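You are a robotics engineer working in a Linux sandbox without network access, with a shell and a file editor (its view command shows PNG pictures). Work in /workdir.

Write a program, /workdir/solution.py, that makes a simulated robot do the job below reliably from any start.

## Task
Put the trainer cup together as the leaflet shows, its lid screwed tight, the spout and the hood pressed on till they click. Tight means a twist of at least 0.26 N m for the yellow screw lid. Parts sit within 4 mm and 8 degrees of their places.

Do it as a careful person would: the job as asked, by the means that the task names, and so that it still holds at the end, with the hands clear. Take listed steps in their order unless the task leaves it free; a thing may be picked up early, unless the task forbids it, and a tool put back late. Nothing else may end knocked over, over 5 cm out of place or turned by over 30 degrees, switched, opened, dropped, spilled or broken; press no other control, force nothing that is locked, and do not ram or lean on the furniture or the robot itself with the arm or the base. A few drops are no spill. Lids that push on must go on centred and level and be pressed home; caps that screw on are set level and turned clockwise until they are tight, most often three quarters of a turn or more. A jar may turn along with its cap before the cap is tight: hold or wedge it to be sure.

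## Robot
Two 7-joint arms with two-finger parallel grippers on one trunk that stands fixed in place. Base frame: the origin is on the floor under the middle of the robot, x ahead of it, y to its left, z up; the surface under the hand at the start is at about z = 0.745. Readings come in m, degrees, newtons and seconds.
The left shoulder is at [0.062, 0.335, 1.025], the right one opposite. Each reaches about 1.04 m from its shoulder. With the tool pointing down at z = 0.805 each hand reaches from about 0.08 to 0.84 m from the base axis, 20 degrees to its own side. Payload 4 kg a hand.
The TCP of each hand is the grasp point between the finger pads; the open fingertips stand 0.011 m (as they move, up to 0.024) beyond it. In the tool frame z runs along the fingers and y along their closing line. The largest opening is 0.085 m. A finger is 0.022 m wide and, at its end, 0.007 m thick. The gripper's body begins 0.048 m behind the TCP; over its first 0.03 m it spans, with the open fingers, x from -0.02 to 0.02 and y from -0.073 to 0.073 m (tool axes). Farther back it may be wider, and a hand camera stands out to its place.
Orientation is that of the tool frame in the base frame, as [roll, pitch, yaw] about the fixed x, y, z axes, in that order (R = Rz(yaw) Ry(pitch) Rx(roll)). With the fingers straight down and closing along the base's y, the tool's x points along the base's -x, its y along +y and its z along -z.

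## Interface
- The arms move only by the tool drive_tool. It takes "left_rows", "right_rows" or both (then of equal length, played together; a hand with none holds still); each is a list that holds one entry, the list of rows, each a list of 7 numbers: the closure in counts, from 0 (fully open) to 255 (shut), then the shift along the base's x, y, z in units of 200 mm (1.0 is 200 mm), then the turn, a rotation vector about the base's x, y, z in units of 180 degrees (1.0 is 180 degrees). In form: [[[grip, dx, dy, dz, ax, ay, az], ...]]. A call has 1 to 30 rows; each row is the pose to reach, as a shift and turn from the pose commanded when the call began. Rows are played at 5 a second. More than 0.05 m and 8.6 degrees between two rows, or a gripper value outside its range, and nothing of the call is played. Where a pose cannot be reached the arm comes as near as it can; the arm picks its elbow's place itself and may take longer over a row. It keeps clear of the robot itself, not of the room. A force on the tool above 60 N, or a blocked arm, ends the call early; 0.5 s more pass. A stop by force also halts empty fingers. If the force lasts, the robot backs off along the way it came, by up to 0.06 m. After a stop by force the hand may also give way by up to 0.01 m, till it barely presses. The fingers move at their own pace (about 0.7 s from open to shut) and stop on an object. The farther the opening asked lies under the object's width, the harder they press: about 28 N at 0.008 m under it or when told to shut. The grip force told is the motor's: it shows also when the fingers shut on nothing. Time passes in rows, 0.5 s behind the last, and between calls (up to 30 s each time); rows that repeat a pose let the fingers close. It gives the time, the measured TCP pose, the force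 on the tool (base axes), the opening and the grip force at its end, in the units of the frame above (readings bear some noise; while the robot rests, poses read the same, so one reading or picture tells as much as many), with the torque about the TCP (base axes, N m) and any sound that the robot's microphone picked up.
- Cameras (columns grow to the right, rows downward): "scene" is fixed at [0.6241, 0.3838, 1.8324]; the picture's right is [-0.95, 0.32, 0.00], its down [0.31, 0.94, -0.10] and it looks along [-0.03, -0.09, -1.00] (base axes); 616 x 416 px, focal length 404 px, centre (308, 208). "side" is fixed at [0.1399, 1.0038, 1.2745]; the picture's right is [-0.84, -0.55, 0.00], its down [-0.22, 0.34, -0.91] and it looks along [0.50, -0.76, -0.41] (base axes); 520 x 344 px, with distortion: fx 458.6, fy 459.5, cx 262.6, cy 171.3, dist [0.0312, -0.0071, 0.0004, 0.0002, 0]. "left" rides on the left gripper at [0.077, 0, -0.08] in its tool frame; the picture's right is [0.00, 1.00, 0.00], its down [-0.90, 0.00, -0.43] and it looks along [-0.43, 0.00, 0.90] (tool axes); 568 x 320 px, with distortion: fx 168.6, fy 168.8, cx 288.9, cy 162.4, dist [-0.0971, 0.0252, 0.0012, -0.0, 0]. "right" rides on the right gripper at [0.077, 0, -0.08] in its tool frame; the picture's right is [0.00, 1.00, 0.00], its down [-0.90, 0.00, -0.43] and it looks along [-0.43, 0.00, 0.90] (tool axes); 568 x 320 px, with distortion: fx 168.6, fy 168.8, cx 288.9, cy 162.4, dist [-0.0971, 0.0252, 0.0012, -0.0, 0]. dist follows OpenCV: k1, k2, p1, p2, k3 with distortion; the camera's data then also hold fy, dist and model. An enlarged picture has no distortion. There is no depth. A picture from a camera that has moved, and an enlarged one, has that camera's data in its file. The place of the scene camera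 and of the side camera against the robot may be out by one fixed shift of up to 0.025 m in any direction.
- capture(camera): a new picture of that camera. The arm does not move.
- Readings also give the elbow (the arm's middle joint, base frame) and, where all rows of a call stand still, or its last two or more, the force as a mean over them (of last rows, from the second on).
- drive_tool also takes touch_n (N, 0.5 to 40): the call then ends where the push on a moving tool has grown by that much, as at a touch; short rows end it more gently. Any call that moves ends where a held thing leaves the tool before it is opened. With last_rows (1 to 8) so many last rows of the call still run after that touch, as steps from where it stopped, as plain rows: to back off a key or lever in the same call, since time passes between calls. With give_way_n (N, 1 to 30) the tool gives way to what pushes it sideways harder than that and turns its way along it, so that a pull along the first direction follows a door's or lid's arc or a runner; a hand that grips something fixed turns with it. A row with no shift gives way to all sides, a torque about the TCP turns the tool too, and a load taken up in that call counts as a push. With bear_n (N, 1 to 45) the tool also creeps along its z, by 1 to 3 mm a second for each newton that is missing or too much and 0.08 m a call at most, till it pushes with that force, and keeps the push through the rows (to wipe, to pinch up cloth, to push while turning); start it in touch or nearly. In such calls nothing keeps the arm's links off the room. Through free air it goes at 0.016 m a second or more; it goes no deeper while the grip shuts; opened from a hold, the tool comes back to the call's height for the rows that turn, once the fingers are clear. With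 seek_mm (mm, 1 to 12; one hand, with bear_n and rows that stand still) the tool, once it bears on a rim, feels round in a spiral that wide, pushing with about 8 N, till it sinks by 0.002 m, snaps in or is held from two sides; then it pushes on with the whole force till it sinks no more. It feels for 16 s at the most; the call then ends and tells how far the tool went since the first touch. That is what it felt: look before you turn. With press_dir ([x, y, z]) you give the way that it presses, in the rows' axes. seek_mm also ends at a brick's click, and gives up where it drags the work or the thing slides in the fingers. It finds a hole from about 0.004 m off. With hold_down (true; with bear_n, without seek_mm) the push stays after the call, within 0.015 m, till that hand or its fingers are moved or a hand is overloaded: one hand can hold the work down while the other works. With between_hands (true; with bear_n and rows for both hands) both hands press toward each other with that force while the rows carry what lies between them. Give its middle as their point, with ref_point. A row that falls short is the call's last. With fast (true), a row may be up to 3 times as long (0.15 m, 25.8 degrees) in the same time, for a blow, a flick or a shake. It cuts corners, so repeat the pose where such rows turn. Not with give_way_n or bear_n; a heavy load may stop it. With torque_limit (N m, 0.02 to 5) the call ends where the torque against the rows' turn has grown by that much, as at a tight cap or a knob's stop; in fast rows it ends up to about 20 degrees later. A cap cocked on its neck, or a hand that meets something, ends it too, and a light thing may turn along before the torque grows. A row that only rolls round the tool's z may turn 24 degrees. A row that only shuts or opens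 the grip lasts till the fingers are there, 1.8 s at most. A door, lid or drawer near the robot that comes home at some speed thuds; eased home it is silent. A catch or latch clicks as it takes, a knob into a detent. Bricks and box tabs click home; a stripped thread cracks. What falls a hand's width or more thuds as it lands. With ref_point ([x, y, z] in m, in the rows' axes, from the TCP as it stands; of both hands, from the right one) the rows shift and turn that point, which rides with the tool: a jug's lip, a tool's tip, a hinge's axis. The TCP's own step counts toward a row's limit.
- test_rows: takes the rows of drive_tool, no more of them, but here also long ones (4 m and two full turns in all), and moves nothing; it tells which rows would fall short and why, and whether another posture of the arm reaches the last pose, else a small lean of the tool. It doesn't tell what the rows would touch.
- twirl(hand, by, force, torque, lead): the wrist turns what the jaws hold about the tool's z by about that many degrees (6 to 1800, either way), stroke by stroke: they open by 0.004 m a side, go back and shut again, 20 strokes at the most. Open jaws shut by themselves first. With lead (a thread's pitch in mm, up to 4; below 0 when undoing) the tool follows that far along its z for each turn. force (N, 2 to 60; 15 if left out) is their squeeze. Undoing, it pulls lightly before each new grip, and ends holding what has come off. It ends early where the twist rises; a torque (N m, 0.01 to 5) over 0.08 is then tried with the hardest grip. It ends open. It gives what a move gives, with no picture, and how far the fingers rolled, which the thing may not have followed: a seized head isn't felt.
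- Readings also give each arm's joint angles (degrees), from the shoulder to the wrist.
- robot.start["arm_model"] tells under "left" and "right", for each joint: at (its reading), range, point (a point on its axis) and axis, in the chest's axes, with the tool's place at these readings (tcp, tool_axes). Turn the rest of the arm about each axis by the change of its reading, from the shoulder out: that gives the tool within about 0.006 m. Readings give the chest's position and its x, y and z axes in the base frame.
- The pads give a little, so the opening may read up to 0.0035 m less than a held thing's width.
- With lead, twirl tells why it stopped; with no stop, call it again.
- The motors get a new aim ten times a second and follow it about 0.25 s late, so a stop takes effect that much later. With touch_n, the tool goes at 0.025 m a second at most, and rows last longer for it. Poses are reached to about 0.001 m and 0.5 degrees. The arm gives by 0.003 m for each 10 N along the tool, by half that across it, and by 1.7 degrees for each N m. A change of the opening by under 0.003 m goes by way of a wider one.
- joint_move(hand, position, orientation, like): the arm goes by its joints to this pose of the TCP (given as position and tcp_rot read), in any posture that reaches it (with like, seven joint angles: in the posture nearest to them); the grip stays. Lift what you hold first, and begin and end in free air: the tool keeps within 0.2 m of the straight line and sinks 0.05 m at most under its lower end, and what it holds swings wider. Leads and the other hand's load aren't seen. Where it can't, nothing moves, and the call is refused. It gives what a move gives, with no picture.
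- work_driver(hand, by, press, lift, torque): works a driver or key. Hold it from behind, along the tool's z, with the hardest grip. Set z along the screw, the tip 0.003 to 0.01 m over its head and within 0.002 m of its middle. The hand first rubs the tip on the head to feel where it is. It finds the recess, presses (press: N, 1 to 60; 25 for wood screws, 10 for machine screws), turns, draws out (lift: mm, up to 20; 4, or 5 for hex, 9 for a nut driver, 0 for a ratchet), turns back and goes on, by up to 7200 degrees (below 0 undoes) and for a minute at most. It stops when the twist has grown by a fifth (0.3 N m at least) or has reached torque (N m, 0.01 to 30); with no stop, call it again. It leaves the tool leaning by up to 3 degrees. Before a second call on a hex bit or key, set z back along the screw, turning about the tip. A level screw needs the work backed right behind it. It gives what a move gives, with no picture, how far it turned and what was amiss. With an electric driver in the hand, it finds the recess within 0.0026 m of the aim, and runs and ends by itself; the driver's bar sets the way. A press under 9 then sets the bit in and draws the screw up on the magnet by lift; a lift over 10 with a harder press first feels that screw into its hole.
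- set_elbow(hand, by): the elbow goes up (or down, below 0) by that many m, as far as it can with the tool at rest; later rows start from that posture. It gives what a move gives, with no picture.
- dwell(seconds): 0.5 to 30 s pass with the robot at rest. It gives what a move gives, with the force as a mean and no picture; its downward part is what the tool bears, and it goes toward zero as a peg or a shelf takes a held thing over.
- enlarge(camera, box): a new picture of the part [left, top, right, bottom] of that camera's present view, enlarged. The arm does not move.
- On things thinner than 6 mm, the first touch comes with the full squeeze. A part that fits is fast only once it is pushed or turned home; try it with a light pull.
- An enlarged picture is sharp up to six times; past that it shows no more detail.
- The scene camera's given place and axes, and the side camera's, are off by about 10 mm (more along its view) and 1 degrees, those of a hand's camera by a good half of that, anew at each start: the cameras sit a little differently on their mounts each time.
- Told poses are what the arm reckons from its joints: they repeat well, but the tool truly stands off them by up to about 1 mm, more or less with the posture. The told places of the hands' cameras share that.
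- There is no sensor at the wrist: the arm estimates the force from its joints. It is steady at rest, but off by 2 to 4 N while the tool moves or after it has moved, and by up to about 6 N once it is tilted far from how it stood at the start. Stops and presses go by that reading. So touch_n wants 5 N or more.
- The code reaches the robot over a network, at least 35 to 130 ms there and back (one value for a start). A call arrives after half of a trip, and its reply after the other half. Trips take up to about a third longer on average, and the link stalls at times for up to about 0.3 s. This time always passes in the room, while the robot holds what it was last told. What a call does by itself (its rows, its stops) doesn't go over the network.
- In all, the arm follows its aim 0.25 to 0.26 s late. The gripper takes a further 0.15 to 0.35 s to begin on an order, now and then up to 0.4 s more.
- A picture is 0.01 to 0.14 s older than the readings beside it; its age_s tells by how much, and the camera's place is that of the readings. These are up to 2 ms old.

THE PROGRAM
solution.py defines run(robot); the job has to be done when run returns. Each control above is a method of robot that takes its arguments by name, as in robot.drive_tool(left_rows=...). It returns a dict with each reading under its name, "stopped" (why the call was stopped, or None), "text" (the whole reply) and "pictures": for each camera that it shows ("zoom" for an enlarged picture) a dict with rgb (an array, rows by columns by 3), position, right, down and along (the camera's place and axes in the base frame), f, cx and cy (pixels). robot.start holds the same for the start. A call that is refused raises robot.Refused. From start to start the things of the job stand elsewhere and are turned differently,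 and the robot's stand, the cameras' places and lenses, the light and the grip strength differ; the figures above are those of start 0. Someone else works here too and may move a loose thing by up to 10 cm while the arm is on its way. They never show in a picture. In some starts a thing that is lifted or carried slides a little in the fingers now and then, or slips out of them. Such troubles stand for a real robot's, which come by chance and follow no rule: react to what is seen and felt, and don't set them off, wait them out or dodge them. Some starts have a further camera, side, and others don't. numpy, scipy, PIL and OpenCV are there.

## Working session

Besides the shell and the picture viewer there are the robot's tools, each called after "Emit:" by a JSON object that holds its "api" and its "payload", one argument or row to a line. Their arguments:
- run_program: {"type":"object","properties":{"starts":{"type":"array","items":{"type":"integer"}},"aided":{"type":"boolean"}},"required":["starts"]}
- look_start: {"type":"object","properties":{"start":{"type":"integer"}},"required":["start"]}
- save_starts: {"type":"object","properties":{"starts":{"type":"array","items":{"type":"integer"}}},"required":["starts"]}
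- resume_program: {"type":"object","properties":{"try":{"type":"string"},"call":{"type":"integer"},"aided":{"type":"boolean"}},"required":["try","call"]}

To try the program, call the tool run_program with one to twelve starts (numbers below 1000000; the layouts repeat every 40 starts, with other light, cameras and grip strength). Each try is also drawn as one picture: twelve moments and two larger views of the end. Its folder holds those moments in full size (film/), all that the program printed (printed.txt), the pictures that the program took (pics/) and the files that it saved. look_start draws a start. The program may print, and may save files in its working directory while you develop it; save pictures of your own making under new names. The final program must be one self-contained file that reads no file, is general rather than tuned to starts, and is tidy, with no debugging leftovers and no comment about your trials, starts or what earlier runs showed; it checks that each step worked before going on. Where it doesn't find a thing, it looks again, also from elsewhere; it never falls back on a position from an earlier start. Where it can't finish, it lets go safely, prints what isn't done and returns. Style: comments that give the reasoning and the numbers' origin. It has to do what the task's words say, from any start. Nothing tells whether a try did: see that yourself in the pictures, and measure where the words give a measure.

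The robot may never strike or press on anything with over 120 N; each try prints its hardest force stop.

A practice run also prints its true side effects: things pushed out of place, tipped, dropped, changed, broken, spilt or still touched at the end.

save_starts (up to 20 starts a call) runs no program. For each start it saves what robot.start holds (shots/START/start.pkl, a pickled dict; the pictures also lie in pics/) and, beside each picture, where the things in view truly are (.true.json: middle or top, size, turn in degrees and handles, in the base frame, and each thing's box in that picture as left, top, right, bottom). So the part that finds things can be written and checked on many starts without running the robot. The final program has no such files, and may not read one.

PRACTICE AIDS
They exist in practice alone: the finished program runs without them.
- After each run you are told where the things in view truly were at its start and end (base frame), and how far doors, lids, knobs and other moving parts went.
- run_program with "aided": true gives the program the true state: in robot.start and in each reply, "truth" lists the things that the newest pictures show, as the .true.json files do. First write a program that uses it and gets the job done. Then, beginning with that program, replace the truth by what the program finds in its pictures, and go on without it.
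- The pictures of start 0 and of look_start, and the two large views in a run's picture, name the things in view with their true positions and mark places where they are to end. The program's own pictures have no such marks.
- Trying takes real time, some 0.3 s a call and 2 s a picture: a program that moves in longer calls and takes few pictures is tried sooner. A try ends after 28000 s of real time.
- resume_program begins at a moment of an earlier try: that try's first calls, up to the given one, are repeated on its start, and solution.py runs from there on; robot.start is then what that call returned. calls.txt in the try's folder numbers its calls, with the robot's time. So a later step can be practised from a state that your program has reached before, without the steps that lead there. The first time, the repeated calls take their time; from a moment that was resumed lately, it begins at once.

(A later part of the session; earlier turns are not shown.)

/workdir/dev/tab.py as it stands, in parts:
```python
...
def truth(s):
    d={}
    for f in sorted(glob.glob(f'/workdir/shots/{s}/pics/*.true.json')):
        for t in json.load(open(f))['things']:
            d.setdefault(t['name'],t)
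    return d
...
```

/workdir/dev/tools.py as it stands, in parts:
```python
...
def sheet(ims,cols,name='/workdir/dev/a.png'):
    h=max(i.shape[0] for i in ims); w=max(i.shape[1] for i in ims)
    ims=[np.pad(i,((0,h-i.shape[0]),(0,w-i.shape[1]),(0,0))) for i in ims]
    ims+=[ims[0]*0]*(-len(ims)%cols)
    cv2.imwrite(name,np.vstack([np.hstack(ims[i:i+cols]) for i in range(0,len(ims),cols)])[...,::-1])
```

View /workdir/dev/a.png

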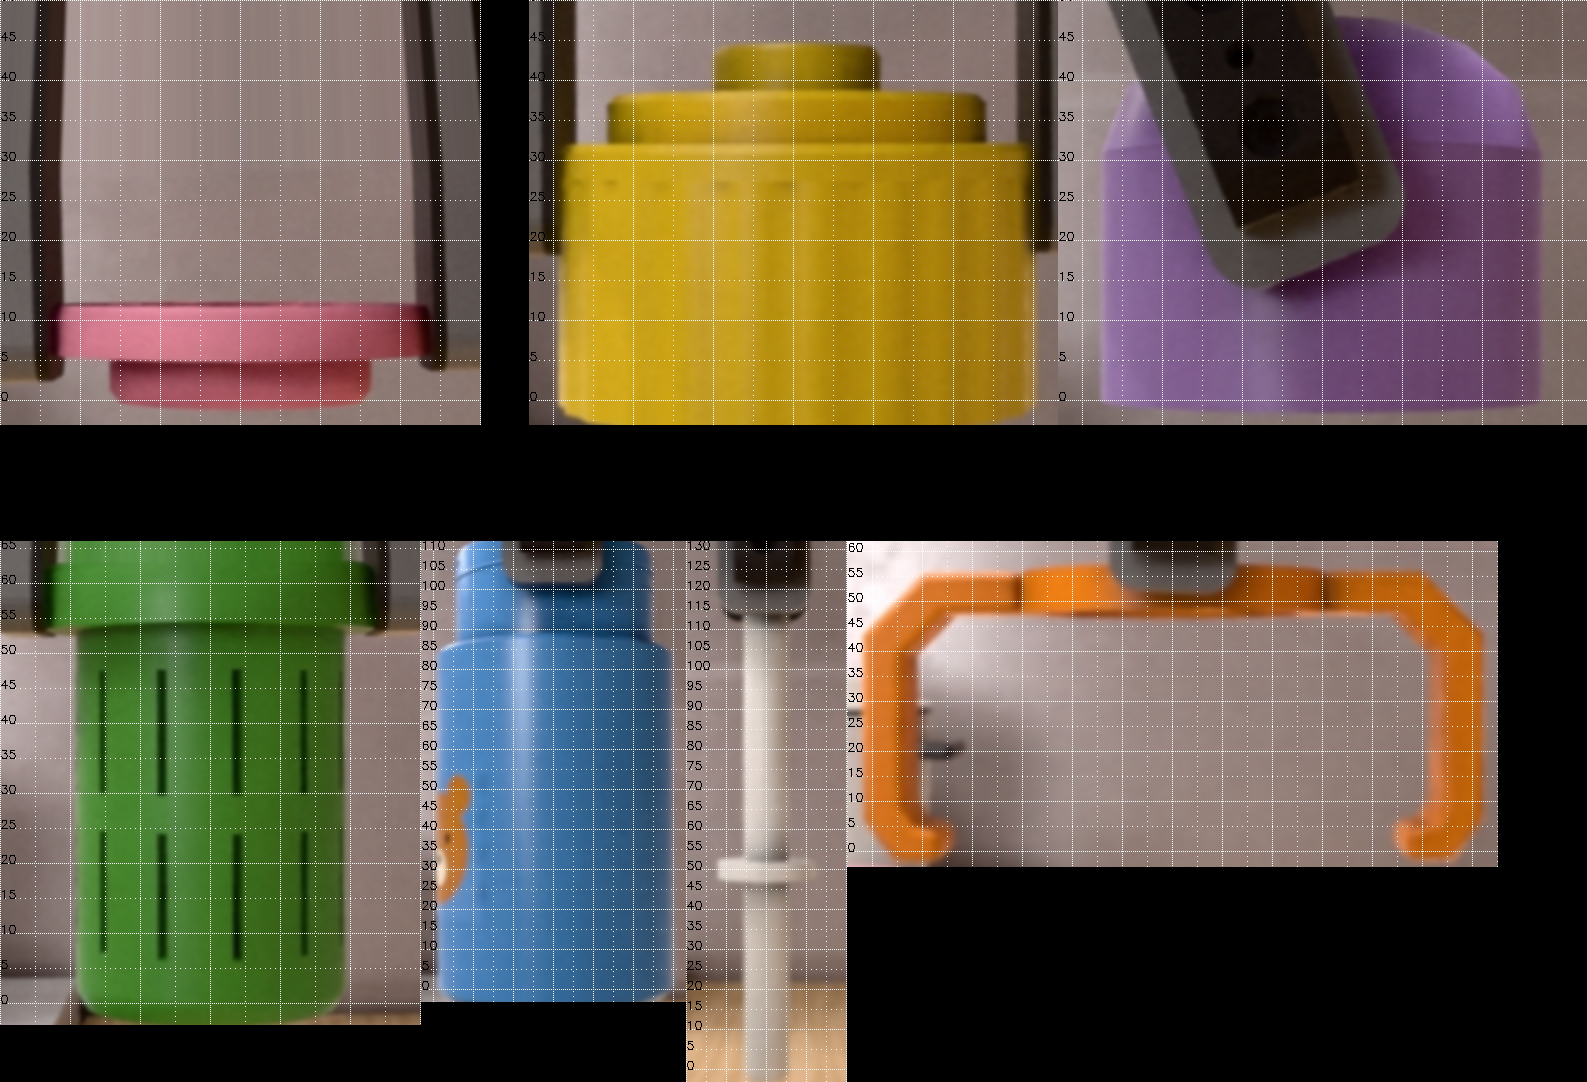

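```bash
cd /workdir; ls; ls dev runs; cat dev/p1_vision.py
```

```text
dev
pics
runs
shots
solution.py
start0
dev:
__pycache__
a.png
b.png
col.py
dims.py
lib0.py
p1_vision.py
rect.png
rect.py
tab.py
tools.py
v_blue_trainer_cup_side.png
v_blue_trainer_cup_under.png
v_green_fruit_basket_side.png
v_green_fruit_basket_under.png
v_orange_handle_ring_side.png
v_orange_handle_ring_under.png
v_pink_seal_ring_side.png
v_pink_seal_ring_under.png
v_purple_hood_side.png
v_purple_hood_under.png
v_teal_spout_side.png
v_teal_spout_under.png
v_white_inner_straw_side.png
v_white_inner_straw_under.png
v_yellow_screw_lid_side.png
v_yellow_screw_lid_under.png

runs:
002_start1
004_start1
005_start0
006_start0
007_start0
008_start41
008_start42
008_start43
008_start44
008_start45
008_start47
008_start48
008_start51
008_start53
008_start60
008_start61
008_start67
import cv2
import numpy as np
from scipy.spatial.transform import Rotation

MM = 0.001
TABLE = 0.745                       # the table top, from the robot's data sheet
UP = np.array([0.0, 0.0, 1.0])


class Trouble(Exception):
    """A step that cannot be finished."""


# ---------------------------------------------------------------- poses (4 x 4 matrices)

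def pose(position=(0, 0, 0), axes=np.eye(3)):
    T = np.eye(4)
    T[:3, :3], T[:3, 3] = axes, position
    return T


def turn(vector):
    """Rotation matrix of a rotation vector in degrees."""
    return cv2.Rodrigues(np.radians(np.asarray(vector, float)))[0]


def turn_vector(axes):
    return Rotation.from_matrix(axes).as_rotvec(degrees=True)


def moved(T, shift=(0, 0, 0), vector=(0, 0, 0)):
    """T shifted, and turned about its own origin, both in the outer frame's axes."""
    return pose(T[:3, 3] + shift, turn(vector) @ T[:3, :3])


def carry(T, points):
    return np.asarray(points) @ T[:3, :3].T + T[:3, 3]


def inverse(T):
    return pose(-T[:3, :3].T @ T[:3, 3], T[:3, :3].T)


def heading(vector):
    return np.degrees(np.arctan2(vector[1], vector[0]))


def lean(T):
    """Degrees between a thing's axis and the vertical."""
    return np.degrees(np.arccos(np.clip(T[2, 2], -1, 1)))


def wrap(angle, period=360):
    return (angle + period / 2) % period - period / 2


def tool_axes(bearing, tilt=0.0):
    """Fingers down with the camera toward `bearing`, then swung out that way by `tilt`."""
    return turn([0, 0, bearing]) @ turn([0, -tilt, 0]) @ np.diag([1.0, -1.0, -1.0])


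# ---------------------------------------------------------------- the parts

def circles(*profile):
    """Points on coaxial circles, each given as (radius, height) in mm."""
    a = np.linspace(0, 2 * np.pi, 60, endpoint=False)
    return np.vstack([np.c_[r * np.cos(a), r * np.sin(a), np.full_like(a, z)] for r, z in profile]) * MM


def handles(*outline):
    """One stretch of both handles: an (x, z) outline in mm, 17 mm wide."""
    return [np.array([(side * x, y, z) for x, z in outline for y in (-8.5, 8.5)]) * MM for side in (1, -1)]


class Part:
    """A part as convex pieces about its z axis, with its foot at z = 0."""

    def __init__(self, name, colour, pieces, bore=None, grip=None):
        self.name, self.pieces, self.bore = name, pieces, bore
        self.colour = None if colour is None else np.array(colour, float)
        self.points = np.vstack(pieces)
        self.height = self.points[:, 2].max()
        self.radius = np.hypot(*self.points[:, :2].T).max()
        self.middle = UP * self.height / 2
        if grip:
            self.width, self.tips = np.array(grip) * MM


CUP = Part("cup", [(-.16, -.06), (-2.5, -.25), (-2.5, -1.5), (-.16, -1.5)],
           [circles((28.2, 0), (29, 1), (29, 86.2), (28, 87)), circles((24, 87), (24, 108))], grip=(49, 92))
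RING = Part("handle ring", [(.32, .13), (.38, .4), (.45, .75), (.47, 3), (1.3, 3), (1.3, .3)],
            [circles((30, 48), (30, 55)), *handles((29, 48), (29, 56), (50, 56), (60, 46), (47, 48)),
             *handles((52, 43), (60, 46), (60, 9), (52, 11)), *handles((60, 9), (52, 0), (43, 0), (43, 7), (52, 11))],
            bore=[circles((25.3, 48)), circles((25.3, 55))], grip=(60, 48))
BASKET = Part("fruit basket", [(-.06, .25), (-1.8, .6), (-1.8, 3), (-.06, 3)],
              [circles((17.5, 0), (19, 1.5), (19, 53)), circles((24, 53), (24, 62.3), (23.3, 63))], grip=(48, 54))
STRAW = Part("straw", None, [circles((5.7, 0), (5.7, 129)), circles((12, 48), (12, 52))], grip=(11.5, 111))
SEAL = Part("seal ring", [(.2, .03), (.24, -.17), (1.3, -.65), (1.3, .1), (.5, .1)],
            [circles((15.3, 0), (16.3, 1), (16.3, 6)), circles((24, 6), (24, 12))],
            bore=[circles((13, 0)), circles((13, 12))], grip=(48, 6))
LID = Part("screw lid", [(-.02, .5), (.15, .5), (.24, .95), (.29, 1.35), (.38, 1.6), (.38, 3.5), (-.02, 3.5)],
           [circles((29.2, 0), (29.2, 30.3), (28.5, 31)), circles((24, 31), (24, 37)), circles((10.5, 37), (10.5, 44))],
           grip=(59, 13))
SPOUT = Part("spout", [(-.3, -.04), (-3, -.15), (-3, .4), (-.3, .15)],
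             [circles((14.2, 0), (14.2, 14), (5.5, 19)), circles((5, 19), (4, 36))], grip=(28.5, 7))
HOOD = Part("hood", [(.0, -.15), (.2, -.15), (1.1, -.6), (1.1, -1.5), (.0, -1.5)],
            [circles((27, 0), (27, 31), (24.5, 39), (17, 44.5), (1, 46))], grip=(54, 15))
PARTS = [CUP, RING, BASKET, STRAW, SEAL, LID, SPOUT, HOOD]
WOOD = np.array([0.18, 0.27])       # the table's colour where white is (0, 0)


# ---------------------------------------------------------------- pictures

def sample(image, uv):
    uv = np.asarray(uv, np.float32)
    return cv2.remap(image, uv[..., 0], uv[..., 1], cv2.INTER_LINEAR, borderMode=cv2.BORDER_REPLICATE)


def hull(uv):
    """Indices of the convex hull's corners, its sides and their outward normals."""
    corners = cv2.convexHull(uv.astype(np.float32), returnPoints=False)[:, 0]
    sides = np.roll(uv[corners], -1, 0) - uv[corners]
    normals = sides[:, ::-1] * (1, -1) / np.maximum(np.hypot(*sides.T), 1e-9)[:, None]
    return corners, sides, normals


def outside_by(uv, region):
    """Pixels by which points lie outside the convex hull of `region`; below 0 inside it."""
    corners, _, normals = hull(region)
    return (uv @ normals.T - (region[corners] * normals).sum(1)).max(1)


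class Camera:
    """A hand camera's errors: how it sits on its mount, and its colour cast."""

    def __init__(self):
        self.mount = np.zeros(6)    # shift (m) and turn (degrees), in the camera's axes
        self.cast = np.zeros(2)


class View:
    """One enlarged, and so undistorted, picture of a hand camera."""

    def __init__(self, picture, camera):
        self.camera = camera
        axes = np.column_stack([picture[k] for k in ("right", "down", "along")])
        self.told = pose(picture["position"], Rotation.from_matrix(axes).as_matrix())
        self.f, self.centre = picture["f"], np.array([picture["cx"], picture["cy"]]) - 0.5
        self.rgb = cv2.GaussianBlur(picture["rgb"].astype(np.float32), (0, 0), 0.9)
        self.size = np.array(self.rgb.shape[1::-1])
        self.masks = {}

    def place(self, mount=None):
        mount = self.camera.mount if mount is None else mount
        return self.told @ pose(mount[:3], turn(mount[3:]))

    def project(self, points, place=None):
        place = self.place() if place is None else place
        local = (points - place[:3, 3]) @ place[:3, :3]
        return local[..., :2] / np.maximum(local[..., 2:], 0.01) * self.f + self.centre

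    def point_at(self, uv, height):
        """Where a pixel's ray meets the level plane at that height."""
        place = self.place()
        ray = place[:3, :3] @ np.append((np.asarray(uv) - self.centre) / self.f, 1)
        return place[:3, 3] + ray * (height - place[2, 3]) / min(ray[2], -1e-3)

    def shows(self, uv, border=0):
        return ((uv >= border) & (uv <= self.size - 1 - border)).all(-1)

    def chroma(self):
        """log(R/G) and log(G/B): a colour that shade and exposure hardly change."""
        light = np.log(self.rgb + 8)
        return (light[..., :2] - light[..., 1:] - self.camera.cast).astype(np.float32)

    def mask(self, part):
        """1 where the picture has the part's colour."""
        if part not in self.masks:
            table = np.zeros((800, 800), np.uint8)
            cv2.fillPoly(table, [np.int32((part.colour + 4) * 100)], 1)
            a, b = np.moveaxis(np.clip((self.chroma() + 4) * 100, 0, 799).astype(int), -1, 0)
            self.masks[part] = np.float32(table[b, a] & (self.rgb.max(-1) > 28))
        return self.masks[part]

    def silhouette(self, part, T):
        def filled(points):
            image = np.zeros(self.size[::-1], np.uint8)
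            uv = np.int32(np.clip(self.project(carry(T, points)), -2e4, 2e4) * 8)
            return cv2.fillConvexPoly(image, cv2.convexHull(uv), 1, shift=3) > 0
        first, *others = [filled(piece) for piece in part.pieces]
        solid = np.any([first, *others], 0)
        if part.bore:
            hole = filled(part.bore[0]) & filled(part.bore[1])
            solid &= ~hole | (np.any(others, 0) if part is RING else False)
        return solid

    def outline(self, part, T, place, hidden):
        """Points of the part (in its own frame) on its outline, their pixels and outward normals."""
        flat = [self.project(carry(T, piece), place) for piece in part.pieces]
        bore = [self.project(carry(T, piece), place) for piece in part.bore or []]
        found = []
        for i, (piece, uv) in enumerate(zip(part.pieces + (part.bore or []), flat + bore)):
            corners, sides, normals = hull(uv)
            ends = np.cumsum(np.hypot(*sides.T))
            along = np.linspace(0, ends[-1], int(np.clip(ends[-1] / 4, 12, 150)), endpoint=False)
            k = np.searchsorted(ends, along, "right")
            share = (1 - (ends[k] - along) / np.hypot(*sides[k].T))[:, None]
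            points = piece[corners[k]] * (1 - share) + piece[np.roll(corners, -1)[k]] * share
            pixels, normals = self.project(carry(T, points), place), normals[k]
            keep = self.shows(pixels, 3)
            if i < len(flat):
                covers = flat[:i] + flat[i + 1:]
            else:
                normals, covers = -normals, flat[1:] if part is RING else []
                keep &= outside_by(pixels, bore[1 - (i - len(flat))]) < 0
            for region in covers:
                keep &= outside_by(pixels + normals, region) > 0.3
            for region in hidden:
                keep &= outside_by(pixels, self.project(region, place)) > 4
            found.append((points[keep], pixels[keep], normals[keep]))
        return [np.vstack(column) for column in zip(*found)]

    def edges(self, part, pixels, normals, reach):
        """How far along each normal the part's true edge lies, and whether there is one.

        The colour picks the right edge; the steepest change of light then places it, which
        blur and the colour limits do not bias.
        """
        steps = np.arange(-reach - 3, reach + 4)
        at = pixels[:, None] + normals[:, None] * steps[:, None]
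        light = sample(self.rgb, at)
        slope = np.linalg.norm(light[:, 2:] - light[:, :-2], axis=-1)
        score = slope[:, 2:-2] / (1 + (steps[3:-3] / reach) ** 2)
        score = score * (slope[:, 2:-2] >= np.maximum(slope[:, 1:-3], slope[:, 3:-1]))
        if part.colour is not None:
            own = sample(self.mask(part), at)
            score = score * np.clip(np.maximum(own[:, :-6], own[:, 1:-5]) - own[:, 6:], 0, 1)
        best = score.argmax(1)
        rows = np.arange(len(best))
        before, peak, after = (slope[rows, best + k] for k in (1, 2, 3))
        fraction = 0.5 * (after - before) / np.maximum(2 * peak - before - after, 1e-3)
        return best - reach + np.clip(fraction, -1, 1), score[rows, best] > 3


def fit(scene, spread, reaches=(8, 4, 2, 1)):
    """The unknowns that lay the parts' outlines on the edges in the pictures.

    scene(x) lists sightings (view, camera place, part, part's pose, point sets that hide it).
    x starts at 0 and is expected within `spread`; edges are sought within each of `reaches`
    (mm) in turn. Returns x and, for each sighting, the share of its outline that fits.
    """
    spread = np.asarray(spread, float)
    x = np.zeros(len(spread))
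    for reach in reaches:
        matches = []
        for view, place, part, T, hidden in scene(x):
            pixel = max((carry(T, part.middle) - place[:3, 3]) @ place[:3, 2], 0.03) / view.f
            points, pixels, normals = view.outline(part, T, place, hidden)
            offset, seen = np.zeros(0), np.zeros(0, bool)
            if len(points):
                offset, seen = view.edges(part, pixels, normals, int(max(3, reach * MM / pixel)))
            # An edge is good to half a pixel, and a shape to 0.15 mm.
            sigma = np.hypot(0.5, 0.15 * MM / pixel)
            goal = (pixels * normals).sum(1) + offset
            matches.append((points[seen], normals[seen], goal[seen], sigma, len(points),
                            max(1.5, 0.25 * reach * MM / pixel / sigma)))

        def misses(x):
            return [((view.project(carry(T, points), place) * normals).sum(1) - goal) / sigma
                    for (view, place, _, T, _), (points, normals, goal, sigma, _, _) in zip(scene(x), matches)]

        # Neighbouring edge points err alike, so a whole outline counts as 30 points at most.
        worth = np.concatenate([np.full(len(m[0]), 30 / max(m[4], 30)) for m in matches])
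        scale = np.concatenate([np.full(len(m[0]), m[5]) for m in matches])
        miss = np.concatenate(misses(x))
        J = np.column_stack([(np.concatenate(misses(x + step)) - miss) / 1e-3 for step in np.diag(spread) * 1e-3])
        change = np.zeros(len(x))
        for loosen in (4, 3, 2, 1.5, 1, 1):
            weight = worth / (1 + ((miss + J @ change) / (scale * loosen)) ** 2) ** 2
            change = -np.linalg.solve(J.T @ (J * weight[:, None]) + np.eye(len(x)), J.T @ (weight * miss) + x / spread)
        x = x + change * spread
    return x, [np.sum(np.abs(miss) < 2.5) / max(m[4], 20) for miss, m in zip(misses(x), matches)]
```

```bash
cd /workdir; cat dev/lib0.py; cat dev/tools.py; cat solution.py; cat dev/tab.py
```

```text
import numpy as np, pickle, time
from scipy.spatial.transform import Rotation as Ro
np.set_printoptions(precision=4,suppress=True,linewidth=200)
def toolR(az,tilt=0,roll=0):
    """tool z leans by tilt toward azimuth az; tool x (camera side) points along az/up when roll=0"""
    R0=np.diag([1.,-1,-1])
    return (Ro.from_euler('z',az,degrees=True)*Ro.from_euler('y',-tilt,degrees=True)).as_matrix()@R0@Ro.from_euler('z',roll,degrees=True).as_matrix()
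class Bot:
    def __init__(s,robot):
        s.r=robot; s.last=dict(robot.start); s.grip={'left':0,'right':0}; s.truth={}; s.upd(robot.start); s.log=[]; s.cmd={h:s.pose(h) for h in('left','right')}
    def upd(s,r):
        s.last.update({k:v for k,v in r.items() if k!='pictures'})
        for t in r.get('truth',[]) or []: s.truth[t['name']]=t
        return r
    def pose(s,h):
        return np.array(s.last[h+'_position']),Ro.from_euler('xyz',s.last[h+'_tcp_rot'],degrees=True).as_matrix()
    def move(s,h,p=None,R=None,grip=None,step=.04,turn=8,rv=None,hold=0,**kw):
        p0,R0=s.cmd[h]
        d=np.zeros(3) if p is None else np.array(p)-p0
        if rv is None: rv=np.zeros(3) if R is None else Ro.from_matrix(R@R0.T).as_rotvec(degrees=True)
        rv=np.array(rv,float)
        if grip is not None: s.grip[h]=grip
        n=int(max(1,np.ceil(np.linalg.norm(d)/step),np.ceil(np.linalg.norm(rv)/turn)))
        k=int(np.ceil(n/(30-hold))); m=int(np.ceil(n/k))
        for j in range(k):
            rows=[[s.grip[h],*map(float,d/k*(i+1)/m/.2),*map(float,rv/k*(i+1)/m/180)] for i in range(m)]
            if j==k-1: rows+=[rows[-1]]*hold
            r=s.upd(s.r.drive_tool(**{h+'_rows':[rows]},**kw))
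            if r['stopped']: print('STOP',r['stopped']); break
        if r['stopped'] or 'bear_n' in kw or 'give_way_n' in kw: s.cmd[h]=s.pose(h)
        else: s.cmd[h]=(p0+d,Ro.from_rotvec(rv,degrees=True).as_matrix()@R0)
        return r
    def sync(s,h): s.cmd[h]=s.pose(h)
    def say(s,r):
        print('   >>',r['stopped'],[l for l in r['text'].split('\n') if not l.startswith(('clock','left_','right_','chest'))])
    def settle(s,h):
        p,R=s.cmd[h]; s.upd(s.r.dwell(seconds=.5)); q,Q=s.pose(h)
        print('   err',(q-p)*1000,Ro.from_matrix(Q@R.T).as_rotvec(degrees=True))
    def show(s,h,tag=''):
        L=s.last; print(tag,h,'t',L['clock'],'p',L[h+'_position'],'r',L[h+'_tcp_rot'],'F',L[h+'_ft_force'],'T',L[h+'_torque'],'o',L[h+'_opening'],L[h+'_gripper_force'],'q',L[h+'_joint angles'])
    def zoom(s,cam,P,rad,tag=''):
        c=dict(s.r.start['pictures'][cam]); p,R=s.pose(cam)
        c.update(position=p+R@[.077,0,-.08],right=R@[0,1,0],down=R@[-.903,0,-.43],along=R@[-.43,0,.903])
        d=np.array(P)-c['position']; z=d@c['along']; x=d@c['right']/z; y=d@c['down']/z
        k=c.get('dist',[0,0]); r2=x*x+y*y; g=1+k[0]*r2+k[1]*r2*r2
        u=c['f']*x*g+c['cx']; v=c['f']*y*g+c['cy']; H,W=c['rgb'].shape[:2]
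        hh=max(rad/z*c['f'],H/12); w=hh*W/H
        box=[int(max(0,u-w)),int(max(0,v-hh)),int(min(W,u+w)),int(min(H,v+hh))]
        r=s.upd(s.r.enlarge(camera=cam,box=box)); z=r['pictures']['zoom']
        s.log.append(dict(tag=tag,cam=cam,box=box,zoom=z,last=dict(s.last),truth=dict(s.truth)))
        return z
    def save(s): pickle.dump(s.log,open('log.pkl','wb'))

def cnt(w): return int(round(np.clip(255*(1-w/.085),0,255)))
def ext(w): return .011+np.sqrt(.0567**2-(w/2-.005)**2)-.0425

def box(b,cam,box,tag):
    z=b.r.enlarge(camera=cam,box=box)['pictures']['zoom']
    b.log.append(dict(tag=tag,cam=cam,box=box,zoom=z,last=dict(b.last),truth=dict(b.truth)))
import cv2,numpy as np
def overlay(S,view,sights,k=2,crop=None):
    im=cv2.resize(np.clip(view.rgb,0,255).astype('u1'),None,fx=k,fy=k,interpolation=cv2.INTER_CUBIC)
    for v,place,part,T,hidden in sights:
        if v is not view: continue
        p,uv,n=view.outline(part,T,place,hidden)
        if not len(p): continue
        o,seen=view.edges(part,uv,n,4)
        for q,a,s in zip(uv,o,seen):
            c=(0,255,0) if s and abs(a)<1 else (255,255,0) if s and abs(a)<2.5 else (255,0,0)
            cv2.circle(im,tuple(np.int32(((q+.5)*k-.5)*8)),6,c,-1,cv2.LINE_AA,3)
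    return im
def sheet(ims,cols,name='/workdir/dev/a.png'):
    h=max(i.shape[0] for i in ims); w=max(i.shape[1] for i in ims)
    ims=[np.pad(i,((0,h-i.shape[0]),(0,w-i.shape[1]),(0,0))) for i in ims]
    ims+=[ims[0]*0]*(-len(ims)%cols)
    cv2.imwrite(name,np.vstack([np.hstack(ims[i:i+cols]) for i in range(0,len(ims),cols)])[...,::-1])
import sys,os,time; sys.path.insert(0,'/workdir/dev')
from lib0 import *
def run(robot):
    t0=time.time()
    b=Bot(robot); T=dict(b.truth)
    b.move('right',[.30,-.35,1.0],rv=[0,0,90-180]); b.show('right')
    b.move('left',rv=[0,0,b.last['left_joint angles'][6]])
    for i,(y,az) in enumerate(((.55,30),(.32,0),(.10,-30))):
        R=toolR(az,8); cam=np.array([.64,y,1.135]); b.move('left',cam-R@[.077,0,-.08],R,hold=3); b.show('left')
        box(b,'left',[64,0,514,254],'survey%d'%i)
        if i==1: box(b,'left',[0,0,568,320],'full')
    for n in ('yellow screw lid','purple hood','teal spout','pink seal ring','blue trainer cup','white inner straw','green fruit basket','orange handle ring'):
        t=T[n]; c=np.array(t['centre'])
        d=c[:2]-[.062,.335]; az=np.degrees(np.arctan2(d[1],d[0])); tilt=12 if np.hypot(*d)<.72 else 25
        R=toolR(az,tilt); b.move('left',np.array([c[0]-.05,c[1],.93]),R,hold=3)
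        b.zoom('left',c,max(t['size'])*.5+.035,n)
    b.save(); print('real',time.time()-t0)
import json,glob,pickle
import numpy as np
def truth(s):
    d={}
    for f in sorted(glob.glob(f'/workdir/shots/{s}/pics/*.true.json')):
        for t in json.load(open(f))['things']:
            d.setdefault(t['name'],t)
    return d
if __name__=='__main__':
  for s in range(40):
    st=pickle.load(open(f'shots/{s}/start.pkl','rb'))
    print('==',s,list(st['pictures']),st['pictures']['scene']['position'],st['pictures']['scene']['f'],st['pictures']['scene']['rgb'].shape,st['left_position'],st['right_position'],st['chest position'], st['pictures']['left']['f'])
    for n,t in truth(s).items():
        print('   %-22s'%n,t['centre'],t['size'],t['yaw'],t['tilt'],t['foot_top_z'],{k:v for k,v in t.items() if k not in('name','centre','size','yaw','tilt','foot_top_z','box')} or '')
```

View /workdir/start0/pics/000_scene.png

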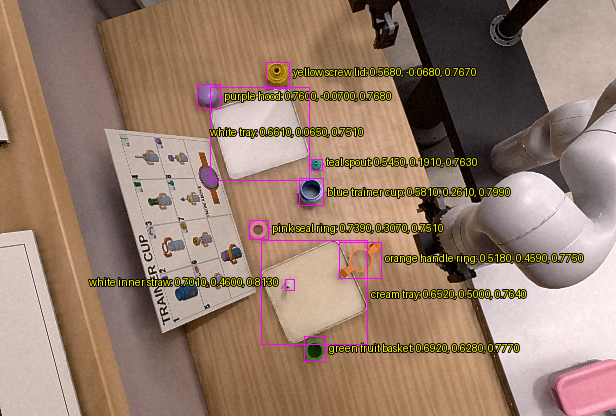

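View /workdir/start0/pics/000_side.png

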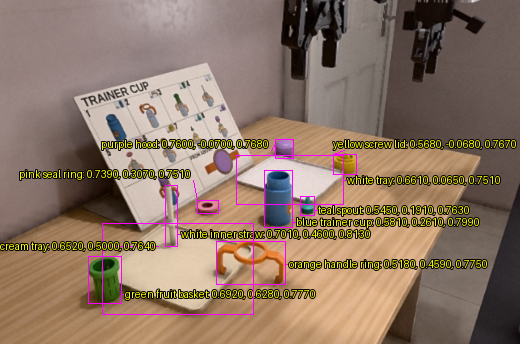

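```bash
cd /workdir; ls runs/004_start1/pics runs/008_start41 runs/008_start41/pics; python3 - <<'E'
import sys; sys.path.insert(0,'dev')
from tab import truth
for s in (0,1,2):
    print('==',s)
    for n,t in truth(s).items(): print('   %-22s'%n,t['centre'],t['size'],t['yaw'],t['tilt'],t['foot_top_z'])
import pickle
st=pickle.load(open('shots/0/start.pkl','rb'))
print(st.keys()); print(st['arm_model']); print(st['text'][:1500])
E
```

```text
runs/004_start1/pics:
000_left.json
000_left.png
000_right.json
000_right.png
000_scene.json
000_scene.png
000_side.json
000_side.png
001_zoom.json
001_zoom.png
002_zoom.json
002_zoom.png
003_zoom.json
003_zoom.png
004_zoom.json
004_zoom.png
005_zoom.json
005_zoom.png
006_zoom.json
006_zoom.png
007_zoom.json
007_zoom.png
008_zoom.json
008_zoom.png
009_zoom.json
009_zoom.png

runs/008_start41:
calls.txt
film
film.png
log.pkl
pics
printed.txt
solution.py

runs/008_start41/pics:
000_left.json
000_left.png
000_right.json
000_right.png
000_scene.json
000_scene.png
000_side.json
000_side.png
005_zoom.json
005_zoom.png
007_zoom.json
007_zoom.png
008_zoom.json
008_zoom.png
011_zoom.json
011_zoom.png
013_zoom.json
013_zoom.png
015_zoom.json
015_zoom.png
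018_zoom.json
018_zoom.png
020_zoom.json
020_zoom.png
022_zoom.json
022_zoom.png
025_zoom.json
025_zoom.png
027_zoom.json
027_zoom.png
029_zoom.json
029_zoom.png
== 0
   blue trainer cup       [0.581, 0.261, 0.799] [0.058, 0.058, 0.108] -79.0 0 [0.745, 0.853]
   orange handle ring     [0.518, 0.459, 0.775] [0.12, 0.06, 0.056] -159.0 2 [0.745, 0.806]
   green fruit basket     [0.692, 0.628, 0.777] [0.048, 0.048, 0.063] 35.0 0 [0.745, 0.808]
   white inner straw      [0.701, 0.46, 0.813] [0.024, 0.024, 0.129] 96.0 0 [0.749, 0.878]
   pink seal ring         [0.739, 0.307, 0.751] [0.048, 0.048, 0.012] -123.0 0 [0.745, 0.757]
   yellow screw lid       [0.568, -0.068, 0.767] [0.059, 0.059, 0.044] -116.0 0 [0.745, 0.789]
   teal spout             [0.545, 0.191, 0.763] [0.029, 0.028, 0.036] -129.0 0 [0.745, 0.781]
   purple hood            [0.76, -0.07, 0.768] [0.054, 0.054, 0.046] -130.0 0 [0.745, 0.791]
   white tray             [0.661, 0.065, 0.751] [0.2, 0.22, 0.012] -90.0 0 [0.745, 0.757]
   cream tray             [0.652, 0.5, 0.764] [0.2, 0.22, 0.039] -84.0 0 [0.745, 0.784]
== 1
   blue trainer cup       [0.5, 0.177, 0.799] [0.058, 0.058, 0.108] 129.0 0 [0.745, 0.853]
   orange handle ring     [0.449, 0.526, 0.775] [0.12, 0.06, 0.056] 132.0 2 [0.745, 0.806]
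   green fruit basket     [0.431, 0.314, 0.777] [0.048, 0.048, 0.063] -128.0 0 [0.745, 0.808]
   white inner straw      [0.579, 0.424, 0.813] [0.024, 0.024, 0.129] 77.0 0 [0.749, 0.878]
   pink seal ring         [0.43, 0.0, 0.753] [0.048, 0.048, 0.012] 15.0 10 [0.743, 0.764]
   yellow screw lid       [0.553, -0.116, 0.767] [0.059, 0.059, 0.044] 50.0 0 [0.745, 0.789]
   teal spout             [0.417, 0.15, 0.763] [0.029, 0.028, 0.036] 75.0 0 [0.745, 0.781]
   purple hood            [0.606, -0.03, 0.772] [0.054, 0.054, 0.046] 90.0 0 [0.749, 0.795]
   white tray             [0.561, 0.015, 0.751] [0.2, 0.22, 0.012] -90.0 0 [0.745, 0.757]
   cream tray             [0.545, 0.478, 0.764] [0.2, 0.22, 0.039] -103.0 0 [0.745, 0.784]
== 2
   blue trainer cup       [0.562, 0.276, 0.799] [0.058, 0.058, 0.108] -11.0 0 [0.745, 0.853]
   orange handle ring     [0.504, 0.573, 0.775] [0.12, 0.06, 0.056] 115.0 2 [0.745, 0.806]
   green fruit basket     [0.714, 0.681, 0.777] [0.048, 0.048, 0.063] 154.0 0 [0.745, 0.808]
   white inner straw      [0.656, 0.5, 0.813] [0.024, 0.024, 0.129] 90.0 0 [0.749, 0.878]
   pink seal ring         [0.67, 0.331, 0.751] [0.048, 0.048, 0.012] -55.0 0 [0.745, 0.757]
   yellow screw lid       [0.519, 0.375, 0.767] [0.059, 0.059, 0.044] -75.0 0 [0.745, 0.789]
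   teal spout             [0.606, -0.02, 0.763] [0.029, 0.028, 0.036] -133.0 0 [0.745, 0.781]
   purple hood            [0.552, 0.054, 0.772] [0.054, 0.054, 0.046] 65.0 0 [0.749, 0.795]
   cream tray             [0.611, 0.545, 0.764] [0.2, 0.22, 0.039] -90.0 0 [0.745, 0.784]
   white tray             [0.611, 0.115, 0.751] [0.2, 0.22, 0.012] -90.0 0 [0.745, 0.757]
dict_keys(['stopped', 'text', 'clock', 'left_position', 'left_tcp_rot', 'left_ft_force', 'left_torque', 'left_opening', 'left_gripper_force', 'left_joint angles', 'left_elbow', 'right_position', 'right_tcp_rot', 'right_ft_force', 'right_torque', 'right_opening', 'right_gripper_force', 'right_joint angles', 'right_elbow', 'chest position', 'chest axes', 'pictures', 'arm_model'])
{'left': {'at': [19.1, 9.56, 43.0, 83.25, -6.49, 89.66, -156.41], 'range': [[-175.0, 175.0], [-126.0, 126.0], [-175.0, 175.0], [2.0, 145.0], [-175.0, 175.0], [-117.0, 117.0], [-175.0, 175.0]], 'point': [[0.06, 0.33, -0.1284], [0.0618, 0.3351, 0.0], [0.0969, 0.3297, 0.2075], [0.1324, 0.3124, 0.4142], [0.326, 0.3898, 0.4125], [0.4232, 0.4319, 0.412], [0.4235, 0.4319, 0.2445]], 'axis': [[0.0, 0.0, -1.0], [0.3273, 0.9449, 0.0], [0.157, -0.0544, 0.9861], [-0.3961, 0.9112, 0.1133], [0.9169, 0.3991, -0.0047], [-0.3991, 0.9169, 0.0002], [0.001, 0.0006, -1.0]], 'slides': [False, False, False, False, False, False, False], 'tcp': [0.4236, 0.432, 0.1025], 'tool_axes': [[-1.0, 0.0011, -0.001], [0.0011, 1.0, 0.0006], [0.001, 0.0006, -1.0]]}, 'right': {'at': [49.28, 21.81, 3.3, 79.32, -1.28, 78.83, 134.02], 'range': [[-175.0, 175.0], [-126.0, 126.0], [-175.0, 175.0], [2.0, 145.0], [-175.0, 175.0], [-117.0, 117.0], [-175.0, 175.0]], 'point': [[0.06, -0.33, -0.1284], [0.0641, -0.3335, 0.0], [0.1199, -0.2784, 0.1953], [0.1663, -0.2147, 0.3905], [0.3038, -0.0633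, 0.3502], [0.3759, 0.0116, 0.3298], [0.3759, 0.0119, 0.1624]], 'axis': [[0.0, 0.0, 1.0], [-0.7579, 0.6523, 0.0], [-0.2424, -0.2817, -0.9284], [-0.7218, 0.6918, -0.0214], [-0.6819, -0.7056, 0.1925], [-0.719, 0.695, 0.0005], [-0.0005, -0.0012, 1.0]], 'slides': [False, False, False, False, False, False, False], 'tcp': [0.376, 0.0121, 0.0203], 'tool_axes': [[-1.0, 0.0001, -0.0005], [0.0001, 1.0, 0.0012], [0.0005, 0.0012, -1.0]]}}
clock: 0.0
left_position: [0.4238, 0.4321, 1.1273]
left_tcp_rot: [180.0, 0.1, 179.9]
left_ft_force: [0.0, 0.0, 0.0]
left_torque: [0.0, 0.0, 0.0]
left_opening: 0.0853
left_gripper_force: 0.2
left_joint angles: [19.1, 9.6, 43.0, 83.2, -6.5, 89.7, -156.4]
left_elbow: [0.132, 0.3119, 1.439]
right_position: [0.3761, 0.0121, 1.045]
right_tcp_rot: [179.9, 0.0, 180.0]
right_ft_force: [0.0, 0.0, 0.0]
right_torque: [0.0, 0.0, 0.0]
right_opening: 0.0853
right_gripper_force: 0.0
right_joint angles: [49.3, 21.8, 3.3, 79.3, -1.3, 78.8, 134.0]
right_elbow: [0.166, -0.2151, 1.4149]
chest position: [0.0001, -0.0001, 1.0247]
chest axes: [[1.0, 0.0, 0.0], [0.0, 1.0, 0.0], [0.0, 0.0, 1.0]]
```

```bash
cd /workdir; python3 - <<'E'
import cv2,sys
sys.path.insert(0,'dev')
from tools import sheet
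ims=[cv2.imread(f'runs/004_start1/pics/00{i}_zoom.png')[...,::-1] for i in range(1,10)]
print([i.shape for i in ims])
sheet(ims,3)
E
```

```text
[(416, 616, 3), (416, 616, 3), (416, 616, 3), (416, 616, 3), (416, 616, 3), (347, 520, 3), (347, 520, 3), (347, 520, 3), (347, 520, 3)]
```

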